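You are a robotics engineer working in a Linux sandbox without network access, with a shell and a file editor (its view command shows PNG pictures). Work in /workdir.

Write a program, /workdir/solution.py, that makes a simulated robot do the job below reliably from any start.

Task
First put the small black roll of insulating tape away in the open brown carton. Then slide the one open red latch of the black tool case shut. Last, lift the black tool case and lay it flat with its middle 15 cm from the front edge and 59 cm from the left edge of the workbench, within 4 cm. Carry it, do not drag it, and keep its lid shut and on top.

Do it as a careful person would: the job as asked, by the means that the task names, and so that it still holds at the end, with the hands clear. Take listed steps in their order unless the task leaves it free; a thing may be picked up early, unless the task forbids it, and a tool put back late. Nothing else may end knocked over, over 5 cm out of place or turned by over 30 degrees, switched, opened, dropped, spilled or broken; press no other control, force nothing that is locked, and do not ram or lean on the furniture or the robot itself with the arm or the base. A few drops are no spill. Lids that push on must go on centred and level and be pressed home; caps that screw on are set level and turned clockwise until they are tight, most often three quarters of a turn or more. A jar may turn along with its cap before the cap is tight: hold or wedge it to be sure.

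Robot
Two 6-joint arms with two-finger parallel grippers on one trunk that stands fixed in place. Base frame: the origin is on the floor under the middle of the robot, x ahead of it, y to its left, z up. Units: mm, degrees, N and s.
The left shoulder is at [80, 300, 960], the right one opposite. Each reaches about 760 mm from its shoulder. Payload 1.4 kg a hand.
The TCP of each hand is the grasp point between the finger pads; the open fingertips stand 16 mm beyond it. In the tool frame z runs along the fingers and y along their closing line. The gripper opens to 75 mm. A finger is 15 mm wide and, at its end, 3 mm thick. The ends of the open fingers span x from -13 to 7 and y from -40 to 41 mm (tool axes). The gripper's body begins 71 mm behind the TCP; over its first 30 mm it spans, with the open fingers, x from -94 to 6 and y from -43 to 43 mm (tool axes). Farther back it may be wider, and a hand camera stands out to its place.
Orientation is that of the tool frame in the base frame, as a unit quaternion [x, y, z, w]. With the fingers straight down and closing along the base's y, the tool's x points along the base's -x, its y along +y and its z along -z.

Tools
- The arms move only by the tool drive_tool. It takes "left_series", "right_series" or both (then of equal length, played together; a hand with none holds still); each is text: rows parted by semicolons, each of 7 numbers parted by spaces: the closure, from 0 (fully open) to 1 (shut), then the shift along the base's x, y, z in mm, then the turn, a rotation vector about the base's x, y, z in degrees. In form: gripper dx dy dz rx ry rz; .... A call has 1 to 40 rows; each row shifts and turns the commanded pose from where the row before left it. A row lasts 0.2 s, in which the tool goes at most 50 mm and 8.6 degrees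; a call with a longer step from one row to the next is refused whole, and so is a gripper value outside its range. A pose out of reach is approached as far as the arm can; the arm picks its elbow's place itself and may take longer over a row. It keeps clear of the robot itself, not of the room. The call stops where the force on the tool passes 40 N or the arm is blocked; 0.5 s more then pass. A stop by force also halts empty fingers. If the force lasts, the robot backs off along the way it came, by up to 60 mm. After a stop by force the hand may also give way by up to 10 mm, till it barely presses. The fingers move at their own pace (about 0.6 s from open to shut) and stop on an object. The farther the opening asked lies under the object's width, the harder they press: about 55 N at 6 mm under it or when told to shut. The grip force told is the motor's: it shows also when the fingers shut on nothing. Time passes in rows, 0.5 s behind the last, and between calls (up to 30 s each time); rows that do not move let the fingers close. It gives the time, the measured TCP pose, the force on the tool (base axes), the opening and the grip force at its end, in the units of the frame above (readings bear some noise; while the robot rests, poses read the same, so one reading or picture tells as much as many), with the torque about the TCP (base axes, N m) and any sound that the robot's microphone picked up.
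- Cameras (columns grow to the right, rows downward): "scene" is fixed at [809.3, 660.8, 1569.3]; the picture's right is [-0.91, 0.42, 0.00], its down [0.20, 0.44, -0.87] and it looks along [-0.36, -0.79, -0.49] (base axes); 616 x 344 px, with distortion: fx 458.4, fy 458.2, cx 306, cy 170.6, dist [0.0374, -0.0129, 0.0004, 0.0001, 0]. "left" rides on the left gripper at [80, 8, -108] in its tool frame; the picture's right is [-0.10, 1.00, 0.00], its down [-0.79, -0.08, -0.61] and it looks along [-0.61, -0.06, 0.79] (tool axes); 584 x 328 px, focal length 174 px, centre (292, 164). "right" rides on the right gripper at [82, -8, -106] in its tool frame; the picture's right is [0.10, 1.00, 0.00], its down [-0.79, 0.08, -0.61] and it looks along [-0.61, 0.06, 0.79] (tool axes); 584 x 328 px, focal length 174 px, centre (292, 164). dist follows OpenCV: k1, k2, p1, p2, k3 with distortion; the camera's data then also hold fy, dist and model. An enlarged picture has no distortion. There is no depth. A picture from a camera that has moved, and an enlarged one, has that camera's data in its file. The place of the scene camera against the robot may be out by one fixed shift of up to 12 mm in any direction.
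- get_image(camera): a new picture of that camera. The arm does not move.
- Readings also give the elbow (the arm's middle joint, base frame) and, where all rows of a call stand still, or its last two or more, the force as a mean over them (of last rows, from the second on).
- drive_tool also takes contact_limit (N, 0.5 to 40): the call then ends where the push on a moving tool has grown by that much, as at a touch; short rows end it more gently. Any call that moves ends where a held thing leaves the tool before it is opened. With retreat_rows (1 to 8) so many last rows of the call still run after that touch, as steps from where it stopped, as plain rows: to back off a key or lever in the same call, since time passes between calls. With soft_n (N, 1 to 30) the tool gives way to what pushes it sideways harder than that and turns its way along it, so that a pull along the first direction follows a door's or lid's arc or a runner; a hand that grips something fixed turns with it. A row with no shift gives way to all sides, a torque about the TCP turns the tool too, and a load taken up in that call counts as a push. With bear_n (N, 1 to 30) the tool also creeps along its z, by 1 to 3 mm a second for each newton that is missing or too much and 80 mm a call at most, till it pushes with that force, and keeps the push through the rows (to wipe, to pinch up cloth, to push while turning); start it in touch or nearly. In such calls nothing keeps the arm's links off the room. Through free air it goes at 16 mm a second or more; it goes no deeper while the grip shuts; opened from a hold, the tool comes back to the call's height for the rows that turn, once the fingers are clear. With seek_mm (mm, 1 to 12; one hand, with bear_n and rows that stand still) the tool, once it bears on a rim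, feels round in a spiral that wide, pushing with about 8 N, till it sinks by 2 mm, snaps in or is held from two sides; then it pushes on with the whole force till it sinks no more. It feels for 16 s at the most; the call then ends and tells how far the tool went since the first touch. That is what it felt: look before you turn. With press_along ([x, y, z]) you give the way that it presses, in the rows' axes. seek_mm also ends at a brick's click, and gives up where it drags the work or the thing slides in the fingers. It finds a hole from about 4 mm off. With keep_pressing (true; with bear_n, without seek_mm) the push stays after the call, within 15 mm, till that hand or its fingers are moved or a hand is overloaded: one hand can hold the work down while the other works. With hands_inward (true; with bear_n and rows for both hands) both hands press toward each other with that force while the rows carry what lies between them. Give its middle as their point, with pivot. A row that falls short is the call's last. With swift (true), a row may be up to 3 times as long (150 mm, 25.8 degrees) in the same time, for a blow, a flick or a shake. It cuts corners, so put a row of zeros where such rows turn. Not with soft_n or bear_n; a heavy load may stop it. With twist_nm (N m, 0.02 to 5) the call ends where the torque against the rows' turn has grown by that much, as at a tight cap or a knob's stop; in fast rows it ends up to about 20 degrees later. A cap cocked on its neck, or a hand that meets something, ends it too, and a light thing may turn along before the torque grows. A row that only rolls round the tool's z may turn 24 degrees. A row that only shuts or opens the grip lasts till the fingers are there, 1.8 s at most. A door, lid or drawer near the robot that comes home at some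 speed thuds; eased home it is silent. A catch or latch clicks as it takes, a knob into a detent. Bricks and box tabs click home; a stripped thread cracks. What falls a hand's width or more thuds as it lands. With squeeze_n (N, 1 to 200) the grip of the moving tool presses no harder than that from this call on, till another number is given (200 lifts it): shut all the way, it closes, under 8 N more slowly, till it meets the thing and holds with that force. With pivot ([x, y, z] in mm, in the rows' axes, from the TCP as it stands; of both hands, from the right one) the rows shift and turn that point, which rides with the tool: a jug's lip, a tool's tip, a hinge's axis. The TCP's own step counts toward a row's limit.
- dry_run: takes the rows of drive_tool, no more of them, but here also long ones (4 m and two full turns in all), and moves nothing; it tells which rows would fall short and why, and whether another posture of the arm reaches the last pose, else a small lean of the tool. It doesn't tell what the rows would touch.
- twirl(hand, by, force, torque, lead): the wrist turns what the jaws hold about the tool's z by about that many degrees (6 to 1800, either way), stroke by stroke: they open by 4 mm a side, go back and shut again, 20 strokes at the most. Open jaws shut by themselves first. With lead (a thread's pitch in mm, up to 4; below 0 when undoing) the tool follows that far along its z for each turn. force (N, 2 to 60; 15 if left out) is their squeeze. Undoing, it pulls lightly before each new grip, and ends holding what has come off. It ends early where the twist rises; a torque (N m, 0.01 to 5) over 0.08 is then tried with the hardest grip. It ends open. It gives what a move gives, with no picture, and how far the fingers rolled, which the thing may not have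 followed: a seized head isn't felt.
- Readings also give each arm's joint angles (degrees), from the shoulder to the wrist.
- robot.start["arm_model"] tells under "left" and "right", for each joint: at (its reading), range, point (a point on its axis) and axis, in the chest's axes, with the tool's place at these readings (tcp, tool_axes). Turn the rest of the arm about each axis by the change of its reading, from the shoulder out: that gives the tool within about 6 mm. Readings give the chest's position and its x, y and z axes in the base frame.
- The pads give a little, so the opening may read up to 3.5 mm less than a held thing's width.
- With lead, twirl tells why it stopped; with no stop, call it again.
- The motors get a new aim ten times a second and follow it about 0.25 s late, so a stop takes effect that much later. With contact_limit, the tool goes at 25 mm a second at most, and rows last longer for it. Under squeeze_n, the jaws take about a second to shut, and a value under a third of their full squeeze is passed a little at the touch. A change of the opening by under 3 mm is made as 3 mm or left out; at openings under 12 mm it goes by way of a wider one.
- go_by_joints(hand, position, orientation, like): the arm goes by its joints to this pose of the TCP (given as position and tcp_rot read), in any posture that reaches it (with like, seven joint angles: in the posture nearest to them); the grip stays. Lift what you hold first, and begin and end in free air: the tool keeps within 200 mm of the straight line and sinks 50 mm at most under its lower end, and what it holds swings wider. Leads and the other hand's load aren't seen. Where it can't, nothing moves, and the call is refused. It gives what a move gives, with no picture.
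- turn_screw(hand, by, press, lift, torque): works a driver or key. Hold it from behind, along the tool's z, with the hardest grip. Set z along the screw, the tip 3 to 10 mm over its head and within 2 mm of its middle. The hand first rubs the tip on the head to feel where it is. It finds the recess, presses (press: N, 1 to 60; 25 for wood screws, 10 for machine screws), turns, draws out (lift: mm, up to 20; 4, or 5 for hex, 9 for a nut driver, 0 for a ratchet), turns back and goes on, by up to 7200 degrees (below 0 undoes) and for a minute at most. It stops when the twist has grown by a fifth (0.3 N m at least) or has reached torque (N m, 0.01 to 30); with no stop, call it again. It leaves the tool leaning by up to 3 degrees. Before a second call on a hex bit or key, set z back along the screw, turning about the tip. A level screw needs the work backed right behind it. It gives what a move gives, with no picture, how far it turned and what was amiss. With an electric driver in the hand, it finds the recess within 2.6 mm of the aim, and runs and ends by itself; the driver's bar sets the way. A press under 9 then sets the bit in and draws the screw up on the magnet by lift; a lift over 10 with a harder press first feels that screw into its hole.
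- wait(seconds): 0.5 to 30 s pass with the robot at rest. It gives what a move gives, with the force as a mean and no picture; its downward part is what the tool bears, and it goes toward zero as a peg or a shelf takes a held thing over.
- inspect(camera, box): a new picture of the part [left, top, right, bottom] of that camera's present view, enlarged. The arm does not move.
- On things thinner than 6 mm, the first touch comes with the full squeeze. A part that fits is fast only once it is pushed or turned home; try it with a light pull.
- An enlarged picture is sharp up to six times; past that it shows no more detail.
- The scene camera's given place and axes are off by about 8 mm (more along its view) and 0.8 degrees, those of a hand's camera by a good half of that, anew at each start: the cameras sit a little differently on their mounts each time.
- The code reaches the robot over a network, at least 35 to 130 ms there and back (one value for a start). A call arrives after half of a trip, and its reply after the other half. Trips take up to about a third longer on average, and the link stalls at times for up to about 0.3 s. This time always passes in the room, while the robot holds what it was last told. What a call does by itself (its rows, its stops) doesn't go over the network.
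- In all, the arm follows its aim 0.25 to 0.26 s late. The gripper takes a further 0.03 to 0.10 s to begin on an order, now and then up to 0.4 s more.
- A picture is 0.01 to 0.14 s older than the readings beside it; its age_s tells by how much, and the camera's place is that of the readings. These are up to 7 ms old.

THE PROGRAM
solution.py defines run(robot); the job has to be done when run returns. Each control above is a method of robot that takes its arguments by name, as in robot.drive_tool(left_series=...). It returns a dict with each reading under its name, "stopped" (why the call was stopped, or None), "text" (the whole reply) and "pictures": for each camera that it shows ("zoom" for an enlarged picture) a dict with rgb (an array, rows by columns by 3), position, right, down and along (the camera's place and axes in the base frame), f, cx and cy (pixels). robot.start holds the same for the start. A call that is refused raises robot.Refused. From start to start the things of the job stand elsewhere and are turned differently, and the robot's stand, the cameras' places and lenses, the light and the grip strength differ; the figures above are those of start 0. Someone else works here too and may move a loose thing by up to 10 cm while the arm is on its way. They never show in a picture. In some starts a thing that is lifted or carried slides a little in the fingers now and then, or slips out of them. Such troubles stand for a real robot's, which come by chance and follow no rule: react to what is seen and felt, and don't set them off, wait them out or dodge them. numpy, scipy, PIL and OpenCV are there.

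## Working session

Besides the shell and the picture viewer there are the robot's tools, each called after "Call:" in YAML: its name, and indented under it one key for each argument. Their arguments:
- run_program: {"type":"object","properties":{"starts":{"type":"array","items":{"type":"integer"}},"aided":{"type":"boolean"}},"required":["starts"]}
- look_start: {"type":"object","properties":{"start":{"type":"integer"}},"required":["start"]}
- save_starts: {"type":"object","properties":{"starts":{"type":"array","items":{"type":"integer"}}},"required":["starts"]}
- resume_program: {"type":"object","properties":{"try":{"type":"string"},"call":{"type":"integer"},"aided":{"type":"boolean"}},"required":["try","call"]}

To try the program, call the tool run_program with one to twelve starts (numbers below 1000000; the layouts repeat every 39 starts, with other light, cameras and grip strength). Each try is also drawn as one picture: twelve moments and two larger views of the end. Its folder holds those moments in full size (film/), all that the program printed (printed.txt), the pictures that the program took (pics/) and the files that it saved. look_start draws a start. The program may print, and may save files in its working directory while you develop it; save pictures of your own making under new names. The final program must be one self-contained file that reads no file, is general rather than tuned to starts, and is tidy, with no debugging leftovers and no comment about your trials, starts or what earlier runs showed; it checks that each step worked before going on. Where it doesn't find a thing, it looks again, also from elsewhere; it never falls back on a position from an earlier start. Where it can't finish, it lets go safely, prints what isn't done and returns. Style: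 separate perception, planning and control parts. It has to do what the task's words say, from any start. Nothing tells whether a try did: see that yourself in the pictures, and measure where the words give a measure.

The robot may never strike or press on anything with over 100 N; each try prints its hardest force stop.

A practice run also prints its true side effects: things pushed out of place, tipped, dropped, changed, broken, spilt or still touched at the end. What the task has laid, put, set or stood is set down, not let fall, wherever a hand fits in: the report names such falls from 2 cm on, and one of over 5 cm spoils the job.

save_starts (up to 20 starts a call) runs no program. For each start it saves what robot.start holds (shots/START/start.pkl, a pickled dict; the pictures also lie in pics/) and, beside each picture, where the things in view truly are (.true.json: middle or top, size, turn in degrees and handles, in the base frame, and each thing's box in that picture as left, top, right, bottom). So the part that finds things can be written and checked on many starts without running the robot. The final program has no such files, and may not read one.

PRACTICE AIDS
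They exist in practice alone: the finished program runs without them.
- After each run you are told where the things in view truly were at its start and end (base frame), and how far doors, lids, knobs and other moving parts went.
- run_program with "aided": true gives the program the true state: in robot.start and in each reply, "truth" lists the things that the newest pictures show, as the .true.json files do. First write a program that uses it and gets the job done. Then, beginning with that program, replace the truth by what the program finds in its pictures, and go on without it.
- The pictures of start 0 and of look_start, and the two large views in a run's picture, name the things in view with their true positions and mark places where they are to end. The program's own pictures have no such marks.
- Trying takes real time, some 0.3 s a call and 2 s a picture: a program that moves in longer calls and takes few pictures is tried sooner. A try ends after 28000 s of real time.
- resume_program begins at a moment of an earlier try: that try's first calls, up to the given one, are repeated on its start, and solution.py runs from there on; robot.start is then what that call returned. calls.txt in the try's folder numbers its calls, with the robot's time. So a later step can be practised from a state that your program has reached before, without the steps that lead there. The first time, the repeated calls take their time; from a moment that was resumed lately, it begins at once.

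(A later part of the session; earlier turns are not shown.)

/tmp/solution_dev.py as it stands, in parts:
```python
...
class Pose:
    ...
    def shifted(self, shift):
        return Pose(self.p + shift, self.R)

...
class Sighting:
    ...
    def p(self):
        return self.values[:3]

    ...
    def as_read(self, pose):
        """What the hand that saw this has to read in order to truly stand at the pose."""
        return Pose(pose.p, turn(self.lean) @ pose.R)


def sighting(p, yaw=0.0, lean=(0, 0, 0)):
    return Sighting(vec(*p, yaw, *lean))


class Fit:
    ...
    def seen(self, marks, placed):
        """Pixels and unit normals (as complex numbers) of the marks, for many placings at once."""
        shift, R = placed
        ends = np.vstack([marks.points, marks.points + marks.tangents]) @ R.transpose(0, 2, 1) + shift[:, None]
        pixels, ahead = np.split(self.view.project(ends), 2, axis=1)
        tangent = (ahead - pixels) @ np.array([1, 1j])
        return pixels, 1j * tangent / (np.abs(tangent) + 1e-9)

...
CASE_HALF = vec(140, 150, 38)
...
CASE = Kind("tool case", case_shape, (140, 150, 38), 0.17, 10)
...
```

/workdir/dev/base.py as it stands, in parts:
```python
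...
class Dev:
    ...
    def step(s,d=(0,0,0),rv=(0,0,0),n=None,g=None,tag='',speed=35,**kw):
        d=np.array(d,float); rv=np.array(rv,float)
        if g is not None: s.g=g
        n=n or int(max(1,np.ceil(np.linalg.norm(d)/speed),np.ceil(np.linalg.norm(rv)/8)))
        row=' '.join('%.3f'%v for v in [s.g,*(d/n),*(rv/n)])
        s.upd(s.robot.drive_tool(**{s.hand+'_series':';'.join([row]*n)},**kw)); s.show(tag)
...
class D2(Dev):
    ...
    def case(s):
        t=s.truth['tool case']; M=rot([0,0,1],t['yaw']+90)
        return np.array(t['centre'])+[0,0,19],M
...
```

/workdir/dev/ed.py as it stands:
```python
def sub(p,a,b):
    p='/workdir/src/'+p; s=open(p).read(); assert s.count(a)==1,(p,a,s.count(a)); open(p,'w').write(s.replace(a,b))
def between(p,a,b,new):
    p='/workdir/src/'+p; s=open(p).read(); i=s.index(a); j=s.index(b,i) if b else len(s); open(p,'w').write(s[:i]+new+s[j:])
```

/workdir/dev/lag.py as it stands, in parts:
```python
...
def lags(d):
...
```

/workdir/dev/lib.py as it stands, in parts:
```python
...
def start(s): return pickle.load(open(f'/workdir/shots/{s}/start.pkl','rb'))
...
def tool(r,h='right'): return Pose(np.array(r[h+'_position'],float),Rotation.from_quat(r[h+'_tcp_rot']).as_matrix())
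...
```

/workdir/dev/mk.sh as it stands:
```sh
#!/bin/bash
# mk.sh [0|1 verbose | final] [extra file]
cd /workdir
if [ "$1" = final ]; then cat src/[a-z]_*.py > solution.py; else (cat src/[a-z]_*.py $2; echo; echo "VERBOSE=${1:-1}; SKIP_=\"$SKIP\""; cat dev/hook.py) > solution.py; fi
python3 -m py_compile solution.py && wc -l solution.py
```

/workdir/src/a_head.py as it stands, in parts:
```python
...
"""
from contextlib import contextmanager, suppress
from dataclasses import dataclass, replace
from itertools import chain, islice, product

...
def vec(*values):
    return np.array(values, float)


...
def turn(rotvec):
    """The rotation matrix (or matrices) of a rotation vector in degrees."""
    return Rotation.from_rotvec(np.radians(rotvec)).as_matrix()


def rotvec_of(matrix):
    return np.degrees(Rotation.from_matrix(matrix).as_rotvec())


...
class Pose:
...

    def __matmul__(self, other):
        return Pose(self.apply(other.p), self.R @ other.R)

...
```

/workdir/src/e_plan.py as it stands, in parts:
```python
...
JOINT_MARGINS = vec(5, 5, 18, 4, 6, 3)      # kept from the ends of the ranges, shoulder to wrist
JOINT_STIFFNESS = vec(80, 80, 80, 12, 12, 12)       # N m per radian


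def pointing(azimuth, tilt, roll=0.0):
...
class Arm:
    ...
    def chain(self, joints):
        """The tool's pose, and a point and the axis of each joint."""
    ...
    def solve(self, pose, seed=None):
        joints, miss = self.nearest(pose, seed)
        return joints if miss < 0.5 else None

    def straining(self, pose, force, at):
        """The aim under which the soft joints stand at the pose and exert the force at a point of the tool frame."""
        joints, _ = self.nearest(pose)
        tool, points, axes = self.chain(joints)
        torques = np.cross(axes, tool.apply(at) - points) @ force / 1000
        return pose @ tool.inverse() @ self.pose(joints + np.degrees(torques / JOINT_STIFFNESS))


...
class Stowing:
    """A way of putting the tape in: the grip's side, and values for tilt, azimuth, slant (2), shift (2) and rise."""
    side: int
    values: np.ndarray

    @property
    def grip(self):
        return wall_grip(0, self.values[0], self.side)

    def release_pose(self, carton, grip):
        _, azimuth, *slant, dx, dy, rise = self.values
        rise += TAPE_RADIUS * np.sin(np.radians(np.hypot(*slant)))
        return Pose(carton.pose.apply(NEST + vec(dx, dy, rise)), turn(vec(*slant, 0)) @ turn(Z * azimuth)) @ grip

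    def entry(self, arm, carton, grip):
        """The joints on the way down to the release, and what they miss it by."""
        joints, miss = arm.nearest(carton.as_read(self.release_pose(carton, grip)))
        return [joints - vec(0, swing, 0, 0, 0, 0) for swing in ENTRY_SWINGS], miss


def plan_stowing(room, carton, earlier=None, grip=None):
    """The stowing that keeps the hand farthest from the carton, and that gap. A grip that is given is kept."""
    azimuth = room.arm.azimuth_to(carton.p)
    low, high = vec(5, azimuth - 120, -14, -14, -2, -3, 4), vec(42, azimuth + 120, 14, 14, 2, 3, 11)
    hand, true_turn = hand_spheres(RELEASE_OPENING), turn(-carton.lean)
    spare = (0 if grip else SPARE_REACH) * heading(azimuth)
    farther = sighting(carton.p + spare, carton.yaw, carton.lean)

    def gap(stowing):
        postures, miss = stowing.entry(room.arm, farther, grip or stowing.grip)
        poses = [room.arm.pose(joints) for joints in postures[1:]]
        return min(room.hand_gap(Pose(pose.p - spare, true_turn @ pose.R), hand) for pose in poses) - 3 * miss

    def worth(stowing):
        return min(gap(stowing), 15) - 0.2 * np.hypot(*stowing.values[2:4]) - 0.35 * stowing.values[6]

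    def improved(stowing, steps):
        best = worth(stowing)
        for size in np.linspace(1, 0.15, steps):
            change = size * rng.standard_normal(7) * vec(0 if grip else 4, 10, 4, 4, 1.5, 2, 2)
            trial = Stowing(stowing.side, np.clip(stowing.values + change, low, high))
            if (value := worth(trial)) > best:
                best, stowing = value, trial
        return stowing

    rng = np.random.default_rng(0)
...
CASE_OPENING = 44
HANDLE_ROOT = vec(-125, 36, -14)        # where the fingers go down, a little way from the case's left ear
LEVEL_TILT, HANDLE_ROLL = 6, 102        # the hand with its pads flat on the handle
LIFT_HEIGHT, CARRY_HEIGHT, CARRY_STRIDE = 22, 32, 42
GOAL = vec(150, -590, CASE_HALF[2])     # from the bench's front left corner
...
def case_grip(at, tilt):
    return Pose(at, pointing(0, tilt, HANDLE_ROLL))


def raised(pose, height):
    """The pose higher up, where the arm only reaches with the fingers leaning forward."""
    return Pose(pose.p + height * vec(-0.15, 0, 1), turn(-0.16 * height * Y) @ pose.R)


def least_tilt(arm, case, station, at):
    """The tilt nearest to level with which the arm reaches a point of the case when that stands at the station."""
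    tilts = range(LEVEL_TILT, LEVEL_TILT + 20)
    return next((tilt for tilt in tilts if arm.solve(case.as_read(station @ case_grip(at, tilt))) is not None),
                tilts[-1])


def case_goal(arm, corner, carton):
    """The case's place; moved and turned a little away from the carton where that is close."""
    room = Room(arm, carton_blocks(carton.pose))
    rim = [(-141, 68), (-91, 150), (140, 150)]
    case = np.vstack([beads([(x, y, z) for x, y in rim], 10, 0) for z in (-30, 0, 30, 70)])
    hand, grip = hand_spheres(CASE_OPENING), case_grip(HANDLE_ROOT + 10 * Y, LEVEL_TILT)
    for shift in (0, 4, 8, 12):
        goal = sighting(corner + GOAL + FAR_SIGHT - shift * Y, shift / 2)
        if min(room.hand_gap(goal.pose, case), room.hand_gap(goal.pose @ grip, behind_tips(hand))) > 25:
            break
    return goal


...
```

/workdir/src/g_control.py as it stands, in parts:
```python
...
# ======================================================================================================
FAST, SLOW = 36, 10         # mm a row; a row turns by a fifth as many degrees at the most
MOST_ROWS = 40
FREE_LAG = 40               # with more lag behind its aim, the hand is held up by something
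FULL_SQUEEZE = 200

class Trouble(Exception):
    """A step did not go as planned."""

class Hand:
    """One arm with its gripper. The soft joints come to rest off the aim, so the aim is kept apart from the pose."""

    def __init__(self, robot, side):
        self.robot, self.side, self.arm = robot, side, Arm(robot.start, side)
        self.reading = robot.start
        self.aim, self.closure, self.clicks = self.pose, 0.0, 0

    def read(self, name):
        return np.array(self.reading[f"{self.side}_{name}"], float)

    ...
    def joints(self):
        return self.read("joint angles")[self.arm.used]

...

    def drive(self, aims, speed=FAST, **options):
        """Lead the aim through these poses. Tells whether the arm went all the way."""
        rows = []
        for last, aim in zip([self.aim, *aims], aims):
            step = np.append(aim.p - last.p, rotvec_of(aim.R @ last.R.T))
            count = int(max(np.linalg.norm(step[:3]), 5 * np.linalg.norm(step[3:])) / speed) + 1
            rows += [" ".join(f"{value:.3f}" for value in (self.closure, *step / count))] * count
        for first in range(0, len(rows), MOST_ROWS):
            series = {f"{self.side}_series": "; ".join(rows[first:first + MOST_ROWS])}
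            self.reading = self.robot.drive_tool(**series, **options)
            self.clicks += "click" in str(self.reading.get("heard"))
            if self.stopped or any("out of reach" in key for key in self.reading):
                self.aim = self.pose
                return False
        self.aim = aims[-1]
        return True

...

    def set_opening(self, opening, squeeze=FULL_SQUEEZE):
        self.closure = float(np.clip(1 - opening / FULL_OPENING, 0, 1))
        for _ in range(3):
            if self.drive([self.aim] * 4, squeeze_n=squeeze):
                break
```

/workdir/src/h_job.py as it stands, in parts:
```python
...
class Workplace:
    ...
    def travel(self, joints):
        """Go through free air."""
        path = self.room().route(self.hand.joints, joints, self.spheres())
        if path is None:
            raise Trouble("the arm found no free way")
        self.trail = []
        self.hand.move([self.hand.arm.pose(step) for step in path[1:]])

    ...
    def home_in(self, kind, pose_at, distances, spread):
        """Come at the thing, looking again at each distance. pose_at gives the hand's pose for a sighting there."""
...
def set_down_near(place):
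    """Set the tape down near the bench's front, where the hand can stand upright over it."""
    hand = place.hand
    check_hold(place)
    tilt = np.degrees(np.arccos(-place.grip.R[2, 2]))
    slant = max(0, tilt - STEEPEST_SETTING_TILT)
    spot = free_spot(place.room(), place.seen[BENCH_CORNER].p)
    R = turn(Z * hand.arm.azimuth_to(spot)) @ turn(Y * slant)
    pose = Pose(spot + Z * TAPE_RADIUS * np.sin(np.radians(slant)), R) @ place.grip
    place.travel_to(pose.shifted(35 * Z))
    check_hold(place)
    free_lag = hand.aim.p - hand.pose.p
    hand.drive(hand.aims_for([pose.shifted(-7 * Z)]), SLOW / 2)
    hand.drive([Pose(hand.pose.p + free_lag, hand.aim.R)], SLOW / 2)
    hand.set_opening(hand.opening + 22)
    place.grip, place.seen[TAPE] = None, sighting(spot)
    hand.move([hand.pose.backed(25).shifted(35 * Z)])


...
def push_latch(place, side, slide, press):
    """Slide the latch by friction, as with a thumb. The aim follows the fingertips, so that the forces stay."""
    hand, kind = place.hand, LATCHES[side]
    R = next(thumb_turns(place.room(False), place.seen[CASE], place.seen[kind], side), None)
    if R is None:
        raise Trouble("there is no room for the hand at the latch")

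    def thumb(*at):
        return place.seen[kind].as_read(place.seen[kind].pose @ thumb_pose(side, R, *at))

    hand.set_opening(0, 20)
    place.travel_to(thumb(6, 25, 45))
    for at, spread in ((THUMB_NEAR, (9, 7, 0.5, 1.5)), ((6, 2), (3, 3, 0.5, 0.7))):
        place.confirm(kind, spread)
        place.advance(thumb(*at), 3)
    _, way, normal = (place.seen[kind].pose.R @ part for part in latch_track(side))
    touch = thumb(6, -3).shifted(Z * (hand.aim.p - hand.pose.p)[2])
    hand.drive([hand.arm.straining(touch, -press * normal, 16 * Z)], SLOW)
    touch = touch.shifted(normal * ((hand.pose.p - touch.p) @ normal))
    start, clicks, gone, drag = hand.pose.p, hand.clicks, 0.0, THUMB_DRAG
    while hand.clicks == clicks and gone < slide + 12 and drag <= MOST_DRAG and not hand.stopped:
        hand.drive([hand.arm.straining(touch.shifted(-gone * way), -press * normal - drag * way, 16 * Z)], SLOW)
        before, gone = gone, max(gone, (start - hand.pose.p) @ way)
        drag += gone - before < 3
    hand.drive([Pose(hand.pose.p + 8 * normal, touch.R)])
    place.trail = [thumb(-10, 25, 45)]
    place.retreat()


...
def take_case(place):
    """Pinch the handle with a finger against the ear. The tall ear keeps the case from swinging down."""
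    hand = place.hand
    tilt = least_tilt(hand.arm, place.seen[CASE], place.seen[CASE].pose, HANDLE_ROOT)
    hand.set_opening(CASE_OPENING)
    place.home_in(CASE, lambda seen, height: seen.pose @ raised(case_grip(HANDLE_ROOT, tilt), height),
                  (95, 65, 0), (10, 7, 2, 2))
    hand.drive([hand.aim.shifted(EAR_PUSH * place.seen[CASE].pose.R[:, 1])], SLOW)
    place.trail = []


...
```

```bash
cd /workdir && python3 - <<'EOF'
exec(open('dev/ed.py').read())
sub('a_head.py','from contextlib import contextmanager, suppress\n','import re\nfrom contextlib import contextmanager, suppress\n')
sub('a_head.py','from itertools import','from functools import reduce\nfrom itertools import')
sub('a_head.py','''    def __matmul__(self, other):''','''    def step_to(self, other):
        """The shift and the rotation vector that lead from this pose to the other."""
        return np.append(other.p - self.p, rotvec_of(other.R @ self.R.T))

    def stepped(self, step):
        return Pose(self.p + step[:3], turn(step[3:]) @ self.R)

    def __matmul__(self, other):''')
between('g_control.py','    def drive(self','    def set_opening','''    @property
    def lag(self):
        return self.pose.step_to(self.aim)

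    def drive(self, aims, speed=FAST, **options):
        """Lead the aim through these poses. Tells whether the arm went all the way."""
        steps = []
        for last, aim in zip([self.aim, *aims], aims):
            count = int(length_of(last.step_to(aim)) / speed) + 1
            steps += [last.step_to(aim) / count] * count
        for first in range(0, len(steps), MOST_ROWS):
            rows = steps[first:first + MOST_ROWS]
            series = "; ".join(" ".join(f"{value:.3f}" for value in (self.closure, *row)) for row in rows)
            self.reading = self.robot.drive_tool(**{f"{self.side}_series": series}, **options)
            self.clicks += "click" in str(self.reading.get("heard"))
            last_row = short_row(self.reading)
            self.aim = self.pose if self.stopped else reduce(Pose.stepped, rows[:last_row], self.aim)
            if self.stopped or last_row:
                return False
        return True

    def aims_for(self, poses):
        """The aims that lie off these poses as the present aim lies off the present pose."""
        pose = self.pose
        return [Pose(target.p + self.aim.p - pose.p, target.R @ pose.R.T @ self.aim.R) for target in poses]

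    def move(self, poses, speed=FAST, tolerance=8.0, most_lag=MOST_LAG):
        """Go through the poses, and make up for what the joints leave of the last one."""
        for _ in range(4):
            if not self.drive(self.aims_for(poses), speed) and self.stopped:
                raise Trouble(f"the arm was {self.stopped}")
            poses = poses[-1:]
            if np.linalg.norm(self.pose.step_to(poses[0])) < tolerance:
                return
            if self.arm.learn_wrist_end(self.joints, self.lag[3:]):
                self.give_way("the wrist bends no further")
            if np.linalg.norm(self.lag[:3]) > most_lag:
                self.give_way("something holds the hand up")

    def give_way(self, trouble):
        self.drive([self.pose], SLOW)
        raise Trouble(trouble)

    def fly(self, poses):
        """Move through free air. A large lag there means that the aim was lost track of."""
        self.move(poses)
        if length_of(self.lag) > FREE_LAG:
            self.aim = self.pose

''')
sub('g_control.py','FREE_LAG = 40               # with more lag behind its aim, the hand is held up by something\n','FREE_LAG, MOST_LAG = 17, 40     # behind its aim: what friction leaves, and what tells that the hand is held up\n')
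sub('g_control.py','FAST, SLOW = 36, 10         # mm a row; a row turns by a fifth as many degrees at the most\n','FAST, SLOW = 36, 10             # the length of a row\n')
sub('g_control.py','class Hand:','''def length_of(step):
    """A degree counts as much as five millimetres."""
    return max(np.linalg.norm(step[:3]), 5 * np.linalg.norm(step[3:]))


def short_row(reading):
    """The number of the row that was out of reach and ended the call, or None."""
    words = " ".join(str(value) for name, value in reading.items() if "out of reach" in name)
    return next(map(int, re.findall(r"row (\\d+)", words)), None)


class Hand:''')
sub('h_job.py','self.hand.move([self.hand.arm.pose(step) for step in path[1:]])','self.hand.fly([self.hand.arm.pose(step) for step in path[1:]])')
sub('h_job.py','    free_lag = hand.aim.p - hand.pose.p\n','    free_lag = hand.lag[:3]\n')
sub('h_job.py','Z * (hand.aim.p - hand.pose.p)[2]','Z * hand.lag[2]')
sub('e_plan.py','''    def straining(self''','''    def learn_wrist_end(self, joints, turn_lag):
        """The wrist can meet its end some degrees before its reading does. Where it has, plans keep short of that."""
        at_end = joints[WRIST] > EARLIEST_WRIST_END and turn_lag @ self.chain(joints)[2][WRIST] > 3
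        if at_end:
            self.high[WRIST] = min(self.high[WRIST], joints[WRIST]) - 1.5
        return at_end

    def straining(self''')
sub('e_plan.py','''JOINT_STIFFNESS = vec(80, 80, 80, 12, 12, 12)       # N m per radian
''','''JOINT_STIFFNESS = vec(80, 80, 80, 12, 12, 12)       # N m per radian
WRIST, EARLIEST_WRIST_END = 3, 75           # the joint that bends the hand down, and its reading
''')
sub('e_plan.py','''def raised(pose, height):''','''def handle_grip(tilt):
    """The open fingers astride the handle, as deep as the lower fingertip can go over the bench."""
    lowest = 16 * np.cos(np.radians(tilt)) + CASE_OPENING / 2 * np.sin(np.radians(tilt)) + 4 - CASE_HALF[2]
    return case_grip(vec(*HANDLE_ROOT[:2], max(HANDLE_ROOT[2], lowest)), tilt)


def raised(pose, height):''')
sub('h_job.py','''    place.home_in(CASE, lambda seen, height: seen.pose @ raised(case_grip(HANDLE_ROOT, tilt), height),
                  (95, 65, 0), (10, 7, 2, 2))''','''    place.home_in(CASE, lambda seen, height: seen.pose @ raised(handle_grip(tilt), height), (95, 65, 0), (10, 7, 2, 2))''')
EOF
dev/mk.sh 0; cat > /tmp/q7.py <<'EOF'
exec(open('/workdir/dev/lib.py').read())
arm=Arm(start(99),'right')
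for hi in (84,82,80,78,76):
    arm.high[3]=hi
    print(hi,[least_tilt(arm,(c:=sighting((x,y,939),0,(0,ly,0))),c.pose,HANDLE_ROOT) for x,y,ly in ((620,-400,0),(670,-400,0),(720,-400,0),(727,-402,-2),(735,-440,3),(735,-440,-6))])
EOF
python3 /tmp/q7.py
```

```text
1779 solution.py
84 [6, 6, 11, 10, 19, 10]
82 [6, 6, 11, 11, 19, 10]
80 [6, 6, 12, 11, 19, 10]
78 [6, 6, 12, 11, 20, 11]
76 [6, 6, 13, 12, 20, 11]
```

```bash
cd /workdir && python3 - <<'EOF'
exec(open('dev/ed.py').read())
between('e_plan.py','def least_tilt','def case_goal','''def least_tilt(arm, case, station, at):
    """The tilt nearest to level with which the arm reaches, with some to spare, a point of the case at the station."""
    tilts = range(LEVEL_TILT, LEVEL_TILT + 20)
    poses = ((tilt, case.as_read(station @ case_grip(at, tilt - SPARE_TILT))) for tilt in tilts)
    return next((tilt for tilt, pose in poses if arm.solve(pose) is not None), tilts[-1])


''')
sub('e_plan.py','LIFT_HEIGHT, CARRY_HEIGHT','SPARE_TILT = 2                          # keeps the elbow from going straight and the wrist from its end\nLIFT_HEIGHT, CARRY_HEIGHT')
EOF
dev/mk.sh 0; python3 /tmp/q7.py
```

```text
1780 solution.py
84 [6, 6, 13, 12, 21, 12]
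82 [6, 6, 13, 13, 21, 12]
80 [6, 6, 14, 13, 21, 12]
78 [6, 7, 14, 13, 22, 13]
76 [6, 8, 15, 14, 22, 13]
```

Call:
run_program:
  starts: [103,99]
  aided: false

```text
start 103: the program ran to its end; ended at 390 s after 164 calls; force stops 1, the hardest at 40 N; side effects: none; picture: runs/052_start103/film.png
truly, at the start (base frame, mm): insulating tape roll middle [670.0, -420.0, 984.0], turned -90.0 degrees; small carton middle [483.0, -44.0, 934.0], turned 123.0 degrees; left case latch middle [561.0, -258.0, 938.0], slid to 26.0 (shut 0.0, open 26.0); tool case middle [663.0, -385.0, 919.0], turned -90.0 degrees; workbench top top [680.0, -660.0, 900.0], turned -90.0 degrees; back carton flap middle [429.0, -79.0, 1001.0], turned to -0.0 degrees (shut -100.0, open 104.0); cable scrap middle [622.0, 471.0, 904.0], turned -50.0 degrees; right case latch middle [548.0, -489.0, 938.0], slid to 0.0 (shut 0.0, open 26.0); brass spacer middle [484.0, -46.0, 914.0], turned 143.0 degrees; brass spacer middle [513.0, -54.0, 914.0], turned 123.0 degrees; side carton flap middle [457.0, -5.0, 986.0], turned to 0.0 degrees (shut -130.0, open 80.0); brass spacer middle [488.0, -15.0, 914.0], turned 163.0 degrees; cable scrap middle [683.0, 490.0, 904.0], turned -90.0 degrees; tool case lid middle [665.0, -385.0, 962.0], turned to -0.0 degrees (shut 0.0, open 175.0); wired control panel middle [696.0, -83.0, 922.0], turned -90.0 degrees; flux pen middle [641.0, -601.0, 910.0], turned 138.0 degrees
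truly, at the end (base frame, mm): insulating tape roll middle [503.0, -36.0, 932.0], turned -135.0 degrees; small carton middle [483.0, -44.0, 934.0], turned 123.0 degrees; left case latch middle [383.0, -277.0, 938.0], slid to 0.0 (shut 0.0, open 26.0); tool case middle [502.0, -378.0, 919.0], turned -88.0 degrees; workbench top top [680.0, -660.0, 900.0], turned -90.0 degrees; right case latch middle [390.0, -486.0, 938.0], slid to 0.0 (shut 0.0, open 26.0); tool case lid middle [503.0, -378.0, 962.0], turned to -0.0 degrees (shut 0.0, open 175.0); cable scrap middle [622.0, 471.0, 904.0], turned -50.0 degrees; side carton flap middle [457.0, -5.0, 986.0], turned to 0.0 degrees (shut -130.0, open 80.0); back carton flap middle [429.0, -79.0, 1001.0], turned to -0.0 degrees (shut -100.0, open 104.0); flux pen middle [641.0, -601.0, 910.0], turned 138.0 degrees
truly, parts that move: left case latch slides from 0 (shut) to 26 (open) mm: 26 at the start, -0 to 26 on the way, 0 at the end; back carton flap turns from -100 (shut) to 104 (open) degrees: -0 at the start, -0 to -0 on the way, -0 at the end; right case latch slides from 0 (shut) to 26 (open) mm: 0 at the start, 0 to 0 on the way, 0 at the end; side carton flap turns from -130 (shut) to 80 (open) degrees: 0 at the start, 0 to 0 on the way, 0 at the end; tool case lid turns from 0 (shut) to 175 (open) degrees: -0 at the start, -0 to -0 on the way, -0 at the end; lamp lower arm turns from -3 (shut) to 45 (open) degrees: -0 at the start, -0 to -0 on the way, -0 at the end; lamp swivel turns from -100 (shut) to 5 (open) degrees: -0 at the start, -0 to -0 on the way, -0 at the end; drill trigger slides from 0 (shut) to 8 (open) mm: -0 at the start, -0 to -0 on the way, -0 at the end
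 #32 stopped in row 10 (right hand): the force on the tool passed its limit [2.9, -1.2, 1.0]
Setback: the wrist bends no further.
 #126 heard click
Done.

start 99: the program ran to its end; ended at 324 s after 150 calls; force stops 0; side effects: none; picture: runs/052_start99/film.png
truly, at the start (base frame, mm): insulating tape roll middle [720.0, -420.0, 984.0], turned -90.0 degrees; small carton middle [447.0, -116.0, 934.0], turned 179.0 degrees; left case latch middle [611.0, -258.0, 938.0], slid to 26.0 (shut 0.0, open 26.0); tool case middle [713.0, -385.0, 919.0], turned -90.0 degrees; workbench top top [730.0, -660.0, 900.0], turned -90.0 degrees; back carton flap middle [446.0, -180.0, 1001.0], turned to -0.0 degrees (shut -100.0, open 104.0); side carton flap middle [400.0, -115.0, 986.0], turned to 0.0 degrees (shut -130.0, open 80.0); cable scrap middle [672.0, 471.0, 904.0], turned -50.0 degrees; right case latch middle [598.0, -489.0, 938.0], slid to 0.0 (shut 0.0, open 26.0); cable scrap middle [733.0, 490.0, 904.0], turned -90.0 degrees; tool case lid middle [715.0, -385.0, 962.0], turned to -0.0 degrees (shut 0.0, open 175.0)
truly, at the end (base frame, mm): insulating tape roll middle [450.0, -100.0, 932.0], turned -95.0 degrees; small carton middle [446.0, -116.0, 934.0], turned 178.0 degrees; left case latch middle [433.0, -280.0, 938.0], slid to 0.0 (shut 0.0, open 26.0); tool case middle [553.0, -378.0, 919.0], turned -87.0 degrees; workbench top top [730.0, -660.0, 900.0], turned -90.0 degrees; right case latch middle [444.0, -489.0, 938.0], slid to 0.0 (shut 0.0, open 26.0); tool case lid middle [555.0, -378.0, 962.0], turned to -0.0 degrees (shut 0.0, open 175.0); back carton flap middle [444.0, -178.0, 1002.0], turned to 4.5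 degrees (shut -100.0, open 104.0); side carton flap middle [400.0, -115.0, 986.0], turned to 0.0 degrees (shut -130.0, open 80.0); flux pen middle [691.0, -601.0, 910.0], turned 138.0 degrees; flux pen cap middle [686.0, -633.0, 910.0], turned 99.0 degrees
truly, parts that move: left case latch slides from 0 (shut) to 26 (open) mm: 26 at the start, -0 to 26 on the way, 0 at the end; back carton flap turns from -100 (shut) to 104 (open) degrees: -0 at the start, -0 to 4.5 on the way, 4.5 at the end; side carton flap turns from -130 (shut) to 80 (open) degrees: 0 at the start, 0 to 0 on the way, 0 at the end; right case latch slides from 0 (shut) to 26 (open) mm: 0 at the start, 0 to 0 on the way, 0 at the end; tool case lid turns from 0 (shut) to 175 (open) degrees: -0 at the start, -0 to -0 on the way, -0 at the end; lamp upper arm turns from -30 (shut) to 50 (open) degrees: -0 at the start, -0 to -0 on the way, -0 at the end; lamp lower arm turns from -3 (shut) to 45 (open) degrees: -0 at the start, -0 to -0 on the way, -0 at the end; lamp swivel turns from -100 (shut) to 5 (open) degrees: -0 at the start, -0 to -0 on the way, -0 at the end
 #105 heard click
Done.
```

```bash
cd /workdir && cat > /tmp/q8.py <<'EOF'
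__name__='x'
exec(open('/workdir/dev/lag.py').read())
import os
for d in sorted(glob.glob('/workdir/runs/04[4-6]_start*')+glob.glob('/workdir/runs/052_start*')):
    if not os.path.exists(d+'/log.pkl'): continue
    L=lags(d); K=list(L)
    for a,i in zip(K,K[1:]):
        c,rows,l,r=L[i]
        if rows[0,0]==1 and len(rows)>=6 and -56<rows[:,3].sum()<-30 and np.abs(rows[:,3]).max()<5.1 and c['right_gripper_width']>10:
            T=tool(c); P=tool(L[a][0])
            print(d[-12:],i,'from z%.0f by %.0f'%(P.p[2],rows[:,3].sum()),'to z%.0f'%T.p[2],'t%.0f'%np.degrees(np.arccos(-T.R[2,2])),'lag0 %.0f lag %.0f'%(L[a][2][2],l[2]),np.round(c['right_ft_force']),'w',c['right_gripper_width'],'STOP' if c['stopped'] else '')
EOF
python3 /tmp/q8.py
```

```text
/044_start46 37 from z954 by -44 to z915 t43 lag0 1 lag -4 [-1.  0.  2.] w 46.9 
/044_start46 143 from z918 by -32 to z916 t4 lag0 28 lag -3 [-1.  2.  1.] w 20.1 
/044_start58 36 from z955 by -44 to z915 t47 lag0 -2 lag -7 [-0. -0.  3.] w 46.9 
/044_start67 34 from z964 by -50 to z917 t46 lag0 -4 lag -7 [-1.  0.  5.] w 47.0 
/044_start67 127 from z919 by -48 to z918 t4 lag0 43 lag -4 [-3.  0.  2.] w 20.2 
/044_start70 36 from z960 by -49 to z917 t47 lag0 2 lag -4 [0. 1. 2.] w 46.9 
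/044_start70 128 from z921 by -44 to z915 t2 lag0 36 lag -2 [-4.  1.  2.] w 20.2 
/044_start73 37 from z957 by -45 to z917 t47 lag0 -2 lag -8 [-1. -1.  5.] w 46.8 
/044_start73 203 from z924 by -40 to z919 t4 lag0 31 lag -4 [-2.  3.  2.] w 20.2 
/044_start75 60 from z1025 by -42 to z986 t45 lag0 7 lag 3 [ 5. -1.  2.] w 46.8 
/044_start75 61 from z986 by -31 to z956 t44 lag0 3 lag 2 [ 3. -1.  2.] w 46.8 
/044_start75 62 from z956 by -46 to z915 t45 lag0 2 lag -2 [-0.  0.  3.] w 46.8 
/044_start75 179 from z918 by -40 to z917 t4 lag0 35 lag -3 [-5.  1.  1.] w 20.3 
/044_start76 36 from z960 by -48 to z923 t47 lag0 4 lag -7 [-0. -2.  4.] w 46.8 
/044_start76 138 from z922 by -41 to z919 t4 lag0 35 lag -2 [1. 1. 2.] w 20.2 
/044_start84 44 from z960 by -48 to z918 t47 lag0 1 lag -6 [1. 0. 3.] w 47.2 
/045_start58 36 from z957 by -46 to z913 t46 lag0 -3 lag -6 [-2.  0.  2.] w 47.0 
/045_start58 120 from z918 by -40 to z917 t2 lag0 36 lag -4 [-5. -0.  0.] w 20.2 
/045_start78 38 from z958 by -47 to z912 t46 lag0 -2 lag -3 [-1. -0.  2.] w 46.7 
/045_start78 147 from z920 by -36 to z918 t1 lag0 30 lag -3 [-6.  2.  1.] w 20.0 
/045_start79 36 from z954 by -44 to z920 t39 lag0 0 lag -10 [-4.  2. 10.] w 46.8 
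/045_start79 134 from z921 by -33 to z920 t5 lag0 28 lag -3 [-2.  1.  3.] w 20.2 
/045_start89 34 from z956 by -41 to z920 t47 lag0 2 lag -3 [1. 0. 3.] w 47.0 
/045_start89 58 from z1026 by -30 to z992 t53 lag0 -4 lag -0 [7. 3. 2.] w 12.2 
/045_start89 127 from z923 by -49 to z919 t3 lag0 43 lag -2 [-4.  1.  2.] w 20.2 
/045_start90 35 from z957 by -45 to z924 t47 lag0 -2 lag -14 [-6.  1. 11.] w 46.8 
/045_start90 118 from z922 by -42 to z919 t5 lag0 38 lag -1 [-2. -1.  2.] w 20.1 
/045_start91 65 from z961 by -49 to z920 t47 lag0 -13 lag -21 [-4.  0.  8.] w 47.0 
/045_start91 156 from z926 by -39 to z924 t3 lag0 32 lag -5 [-5. -1. -3.] w 20.4 
/045_start92 35 from z955 by -44 to z927 t48 lag0 2 lag -14 [-6.  0.  8.] w 46.8 
/045_start92 133 from z921 by -43 to z918 t5 lag0 37 lag -3 [-6.  1.  0.] w 20.2 
/045_start93 37 from z959 by -49 to z915 t47 lag0 1 lag -3 [1. 1. 2.] w 46.9 
/045_start93 140 from z919 by -41 to z915 t2 lag0 34 lag -4 [-5.  1.  2.] w 20.2 
/045_start94 34 from z952 by -42 to z918 t39 lag0 2 lag -5 [-0. -1.  4.] w 46.9 
/045_start94 124 from z920 by -36 to z918 t3 lag0 30 lag -3 [-4. -0.  3.] w 20.1 
/045_start95 33 from z959 by -49 to z919 t43 lag0 1 lag -8 [-3. -1.  6.] w 46.9 
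/045_start95 127 from z923 by -32 to z921 t4 lag0 27 lag -3 [-5.  1.  0.] w 20.1 
046_start100 48 from z959 by -49 to z928 t49 lag0 -5 lag -23 [-8.  1. 13.] w 46.9 
046_start100 160 from z929 by -46 to z923 t6 lag0 40 lag -1 [-4.  2. -0.] w 20.1 
046_start101 32 from z1001 by -43 to z960 t46 lag0 4 lag 2 [ 5. -2.  2.] w 46.9 
046_start101 33 from z960 by -49 to z916 t47 lag0 2 lag -3 [-0.  1.  1.] w 46.9 
046_start101 123 from z917 by -39 to z915 t2 lag0 34 lag -4 [-8.  1. -0.] w 20.2 
046_start102 58 from z954 by -44 to z924 t44 lag0 1 lag -14 [-3. -1.  8.] w 47.1 
046_start102 142 from z927 by -43 to z924 t5 lag0 37 lag -3 [-2.  1.  2.] w 20.4 
046_start103 32 from z959 by -47 to z929 t47 lag0 -2 lag -20 [-10.   0.  13.] w 46.9 
046_start103 68 from z960 by -45 to z922 t15 lag0 3 lag -4 [ 4. -1.  4.] w 12.7 
046_start103 105 from z961 by -46 to z922 t14 lag0 3 lag -4 [ 6. -1.  6.] w 12.9 
046_start103 142 from z959 by -44 to z923 t13 lag0 5 lag -3 [ 6. -1.  3.] w 12.9 
046_start103 173 from z954 by -39 to z923 t10 lag0 2 lag -6 [ 5. -1.  7.] w 12.4 
046_start104 32 from z989 by -42 to z950 t45 lag0 4 lag 2 [ 4. -0.  1.] w 46.8 
046_start104 33 from z950 by -39 to z914 t47 lag0 2 lag -2 [3. 1. 2.] w 46.8 
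046_start104 133 from z920 by -39 to z916 t3 lag0 31 lag -4 [-4.  0.  2.] w 20.1 
046_start105 35 from z955 by -45 to z919 t44 lag0 0 lag -9 [-2. -1.  5.] w 46.9 
046_start105 115 from z924 by -37 to z919 t4 lag0 30 lag -2 [-6.  1. -1.] w 20.1 
046_start107 34 from z954 by -39 to z923 t47 lag0 -4 lag -12 [ 1. -0.  6.] w 47.0 
046_start107 115 from z921 by -49 to z920 t5 lag0 44 lag -3 [-6.  0. -1.] w 20.4 
/046_start96 47 from z962 by -49 to z918 t47 lag0 3 lag -3 [ 1. -1.  2.] w 47.1 
/046_start96 164 from z922 by -48 to z917 t3 lag0 41 lag -2 [ 1. -0.  4.] w 20.2 
/046_start98 35 from z957 by -46 to z923 t47 lag0 -2 lag -14 [-4. -2.  8.] w 46.8 
/046_start98 123 from z922 by -41 to z919 t5 lag0 36 lag -1 [-6.  3.  1.] w 20.0 
/046_start99 50 from z960 by -48 to z927 t47 lag0 -2 lag -17 [-4.  0. 10.] w 46.9 
052_start103 32 from z958 by -47 to z930 t48 lag0 -3 lag 0 [ 3. -1.  1.] w 46.9 STOP
052_start103 68 from z961 by -46 to z923 t11 lag0 4 lag -4 [ 6. -2.  5.] w 12.4 
052_start103 160 from z932 by -47 to z925 t8 lag0 41 lag -0 [-5.  3.  1.] w 20.2 
/052_start99 53 from z961 by -48 to z927 t47 lag0 4 lag -10 [-1.  0.  6.] w 46.9 
/052_start99 145 from z926 by -50 to z921 t4 lag0 44 lag -1 [-2.  1.  1.] w 20.1 
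```

```bash
cd /workdir && python3 - <<'EOF'
exec(open('dev/ed.py').read())
sub('h_job.py','''    free_lag = hand.lag[:3]
    hand.drive(hand.aims_for([pose.shifted(-7 * Z)]), SLOW / 2)
''','''    free_lag = hand.lag[:3]
    for aim in hand.aims_for([pose.shifted(height * Z) for height in (8, 2, -4, -10)]):
        if not hand.drive([aim], SLOW / 2) or hand.lag[2] < free_lag[2] - 5:
            break
''')
EOF
dev/mk.sh 0
```

```text
1782 solution.py
```

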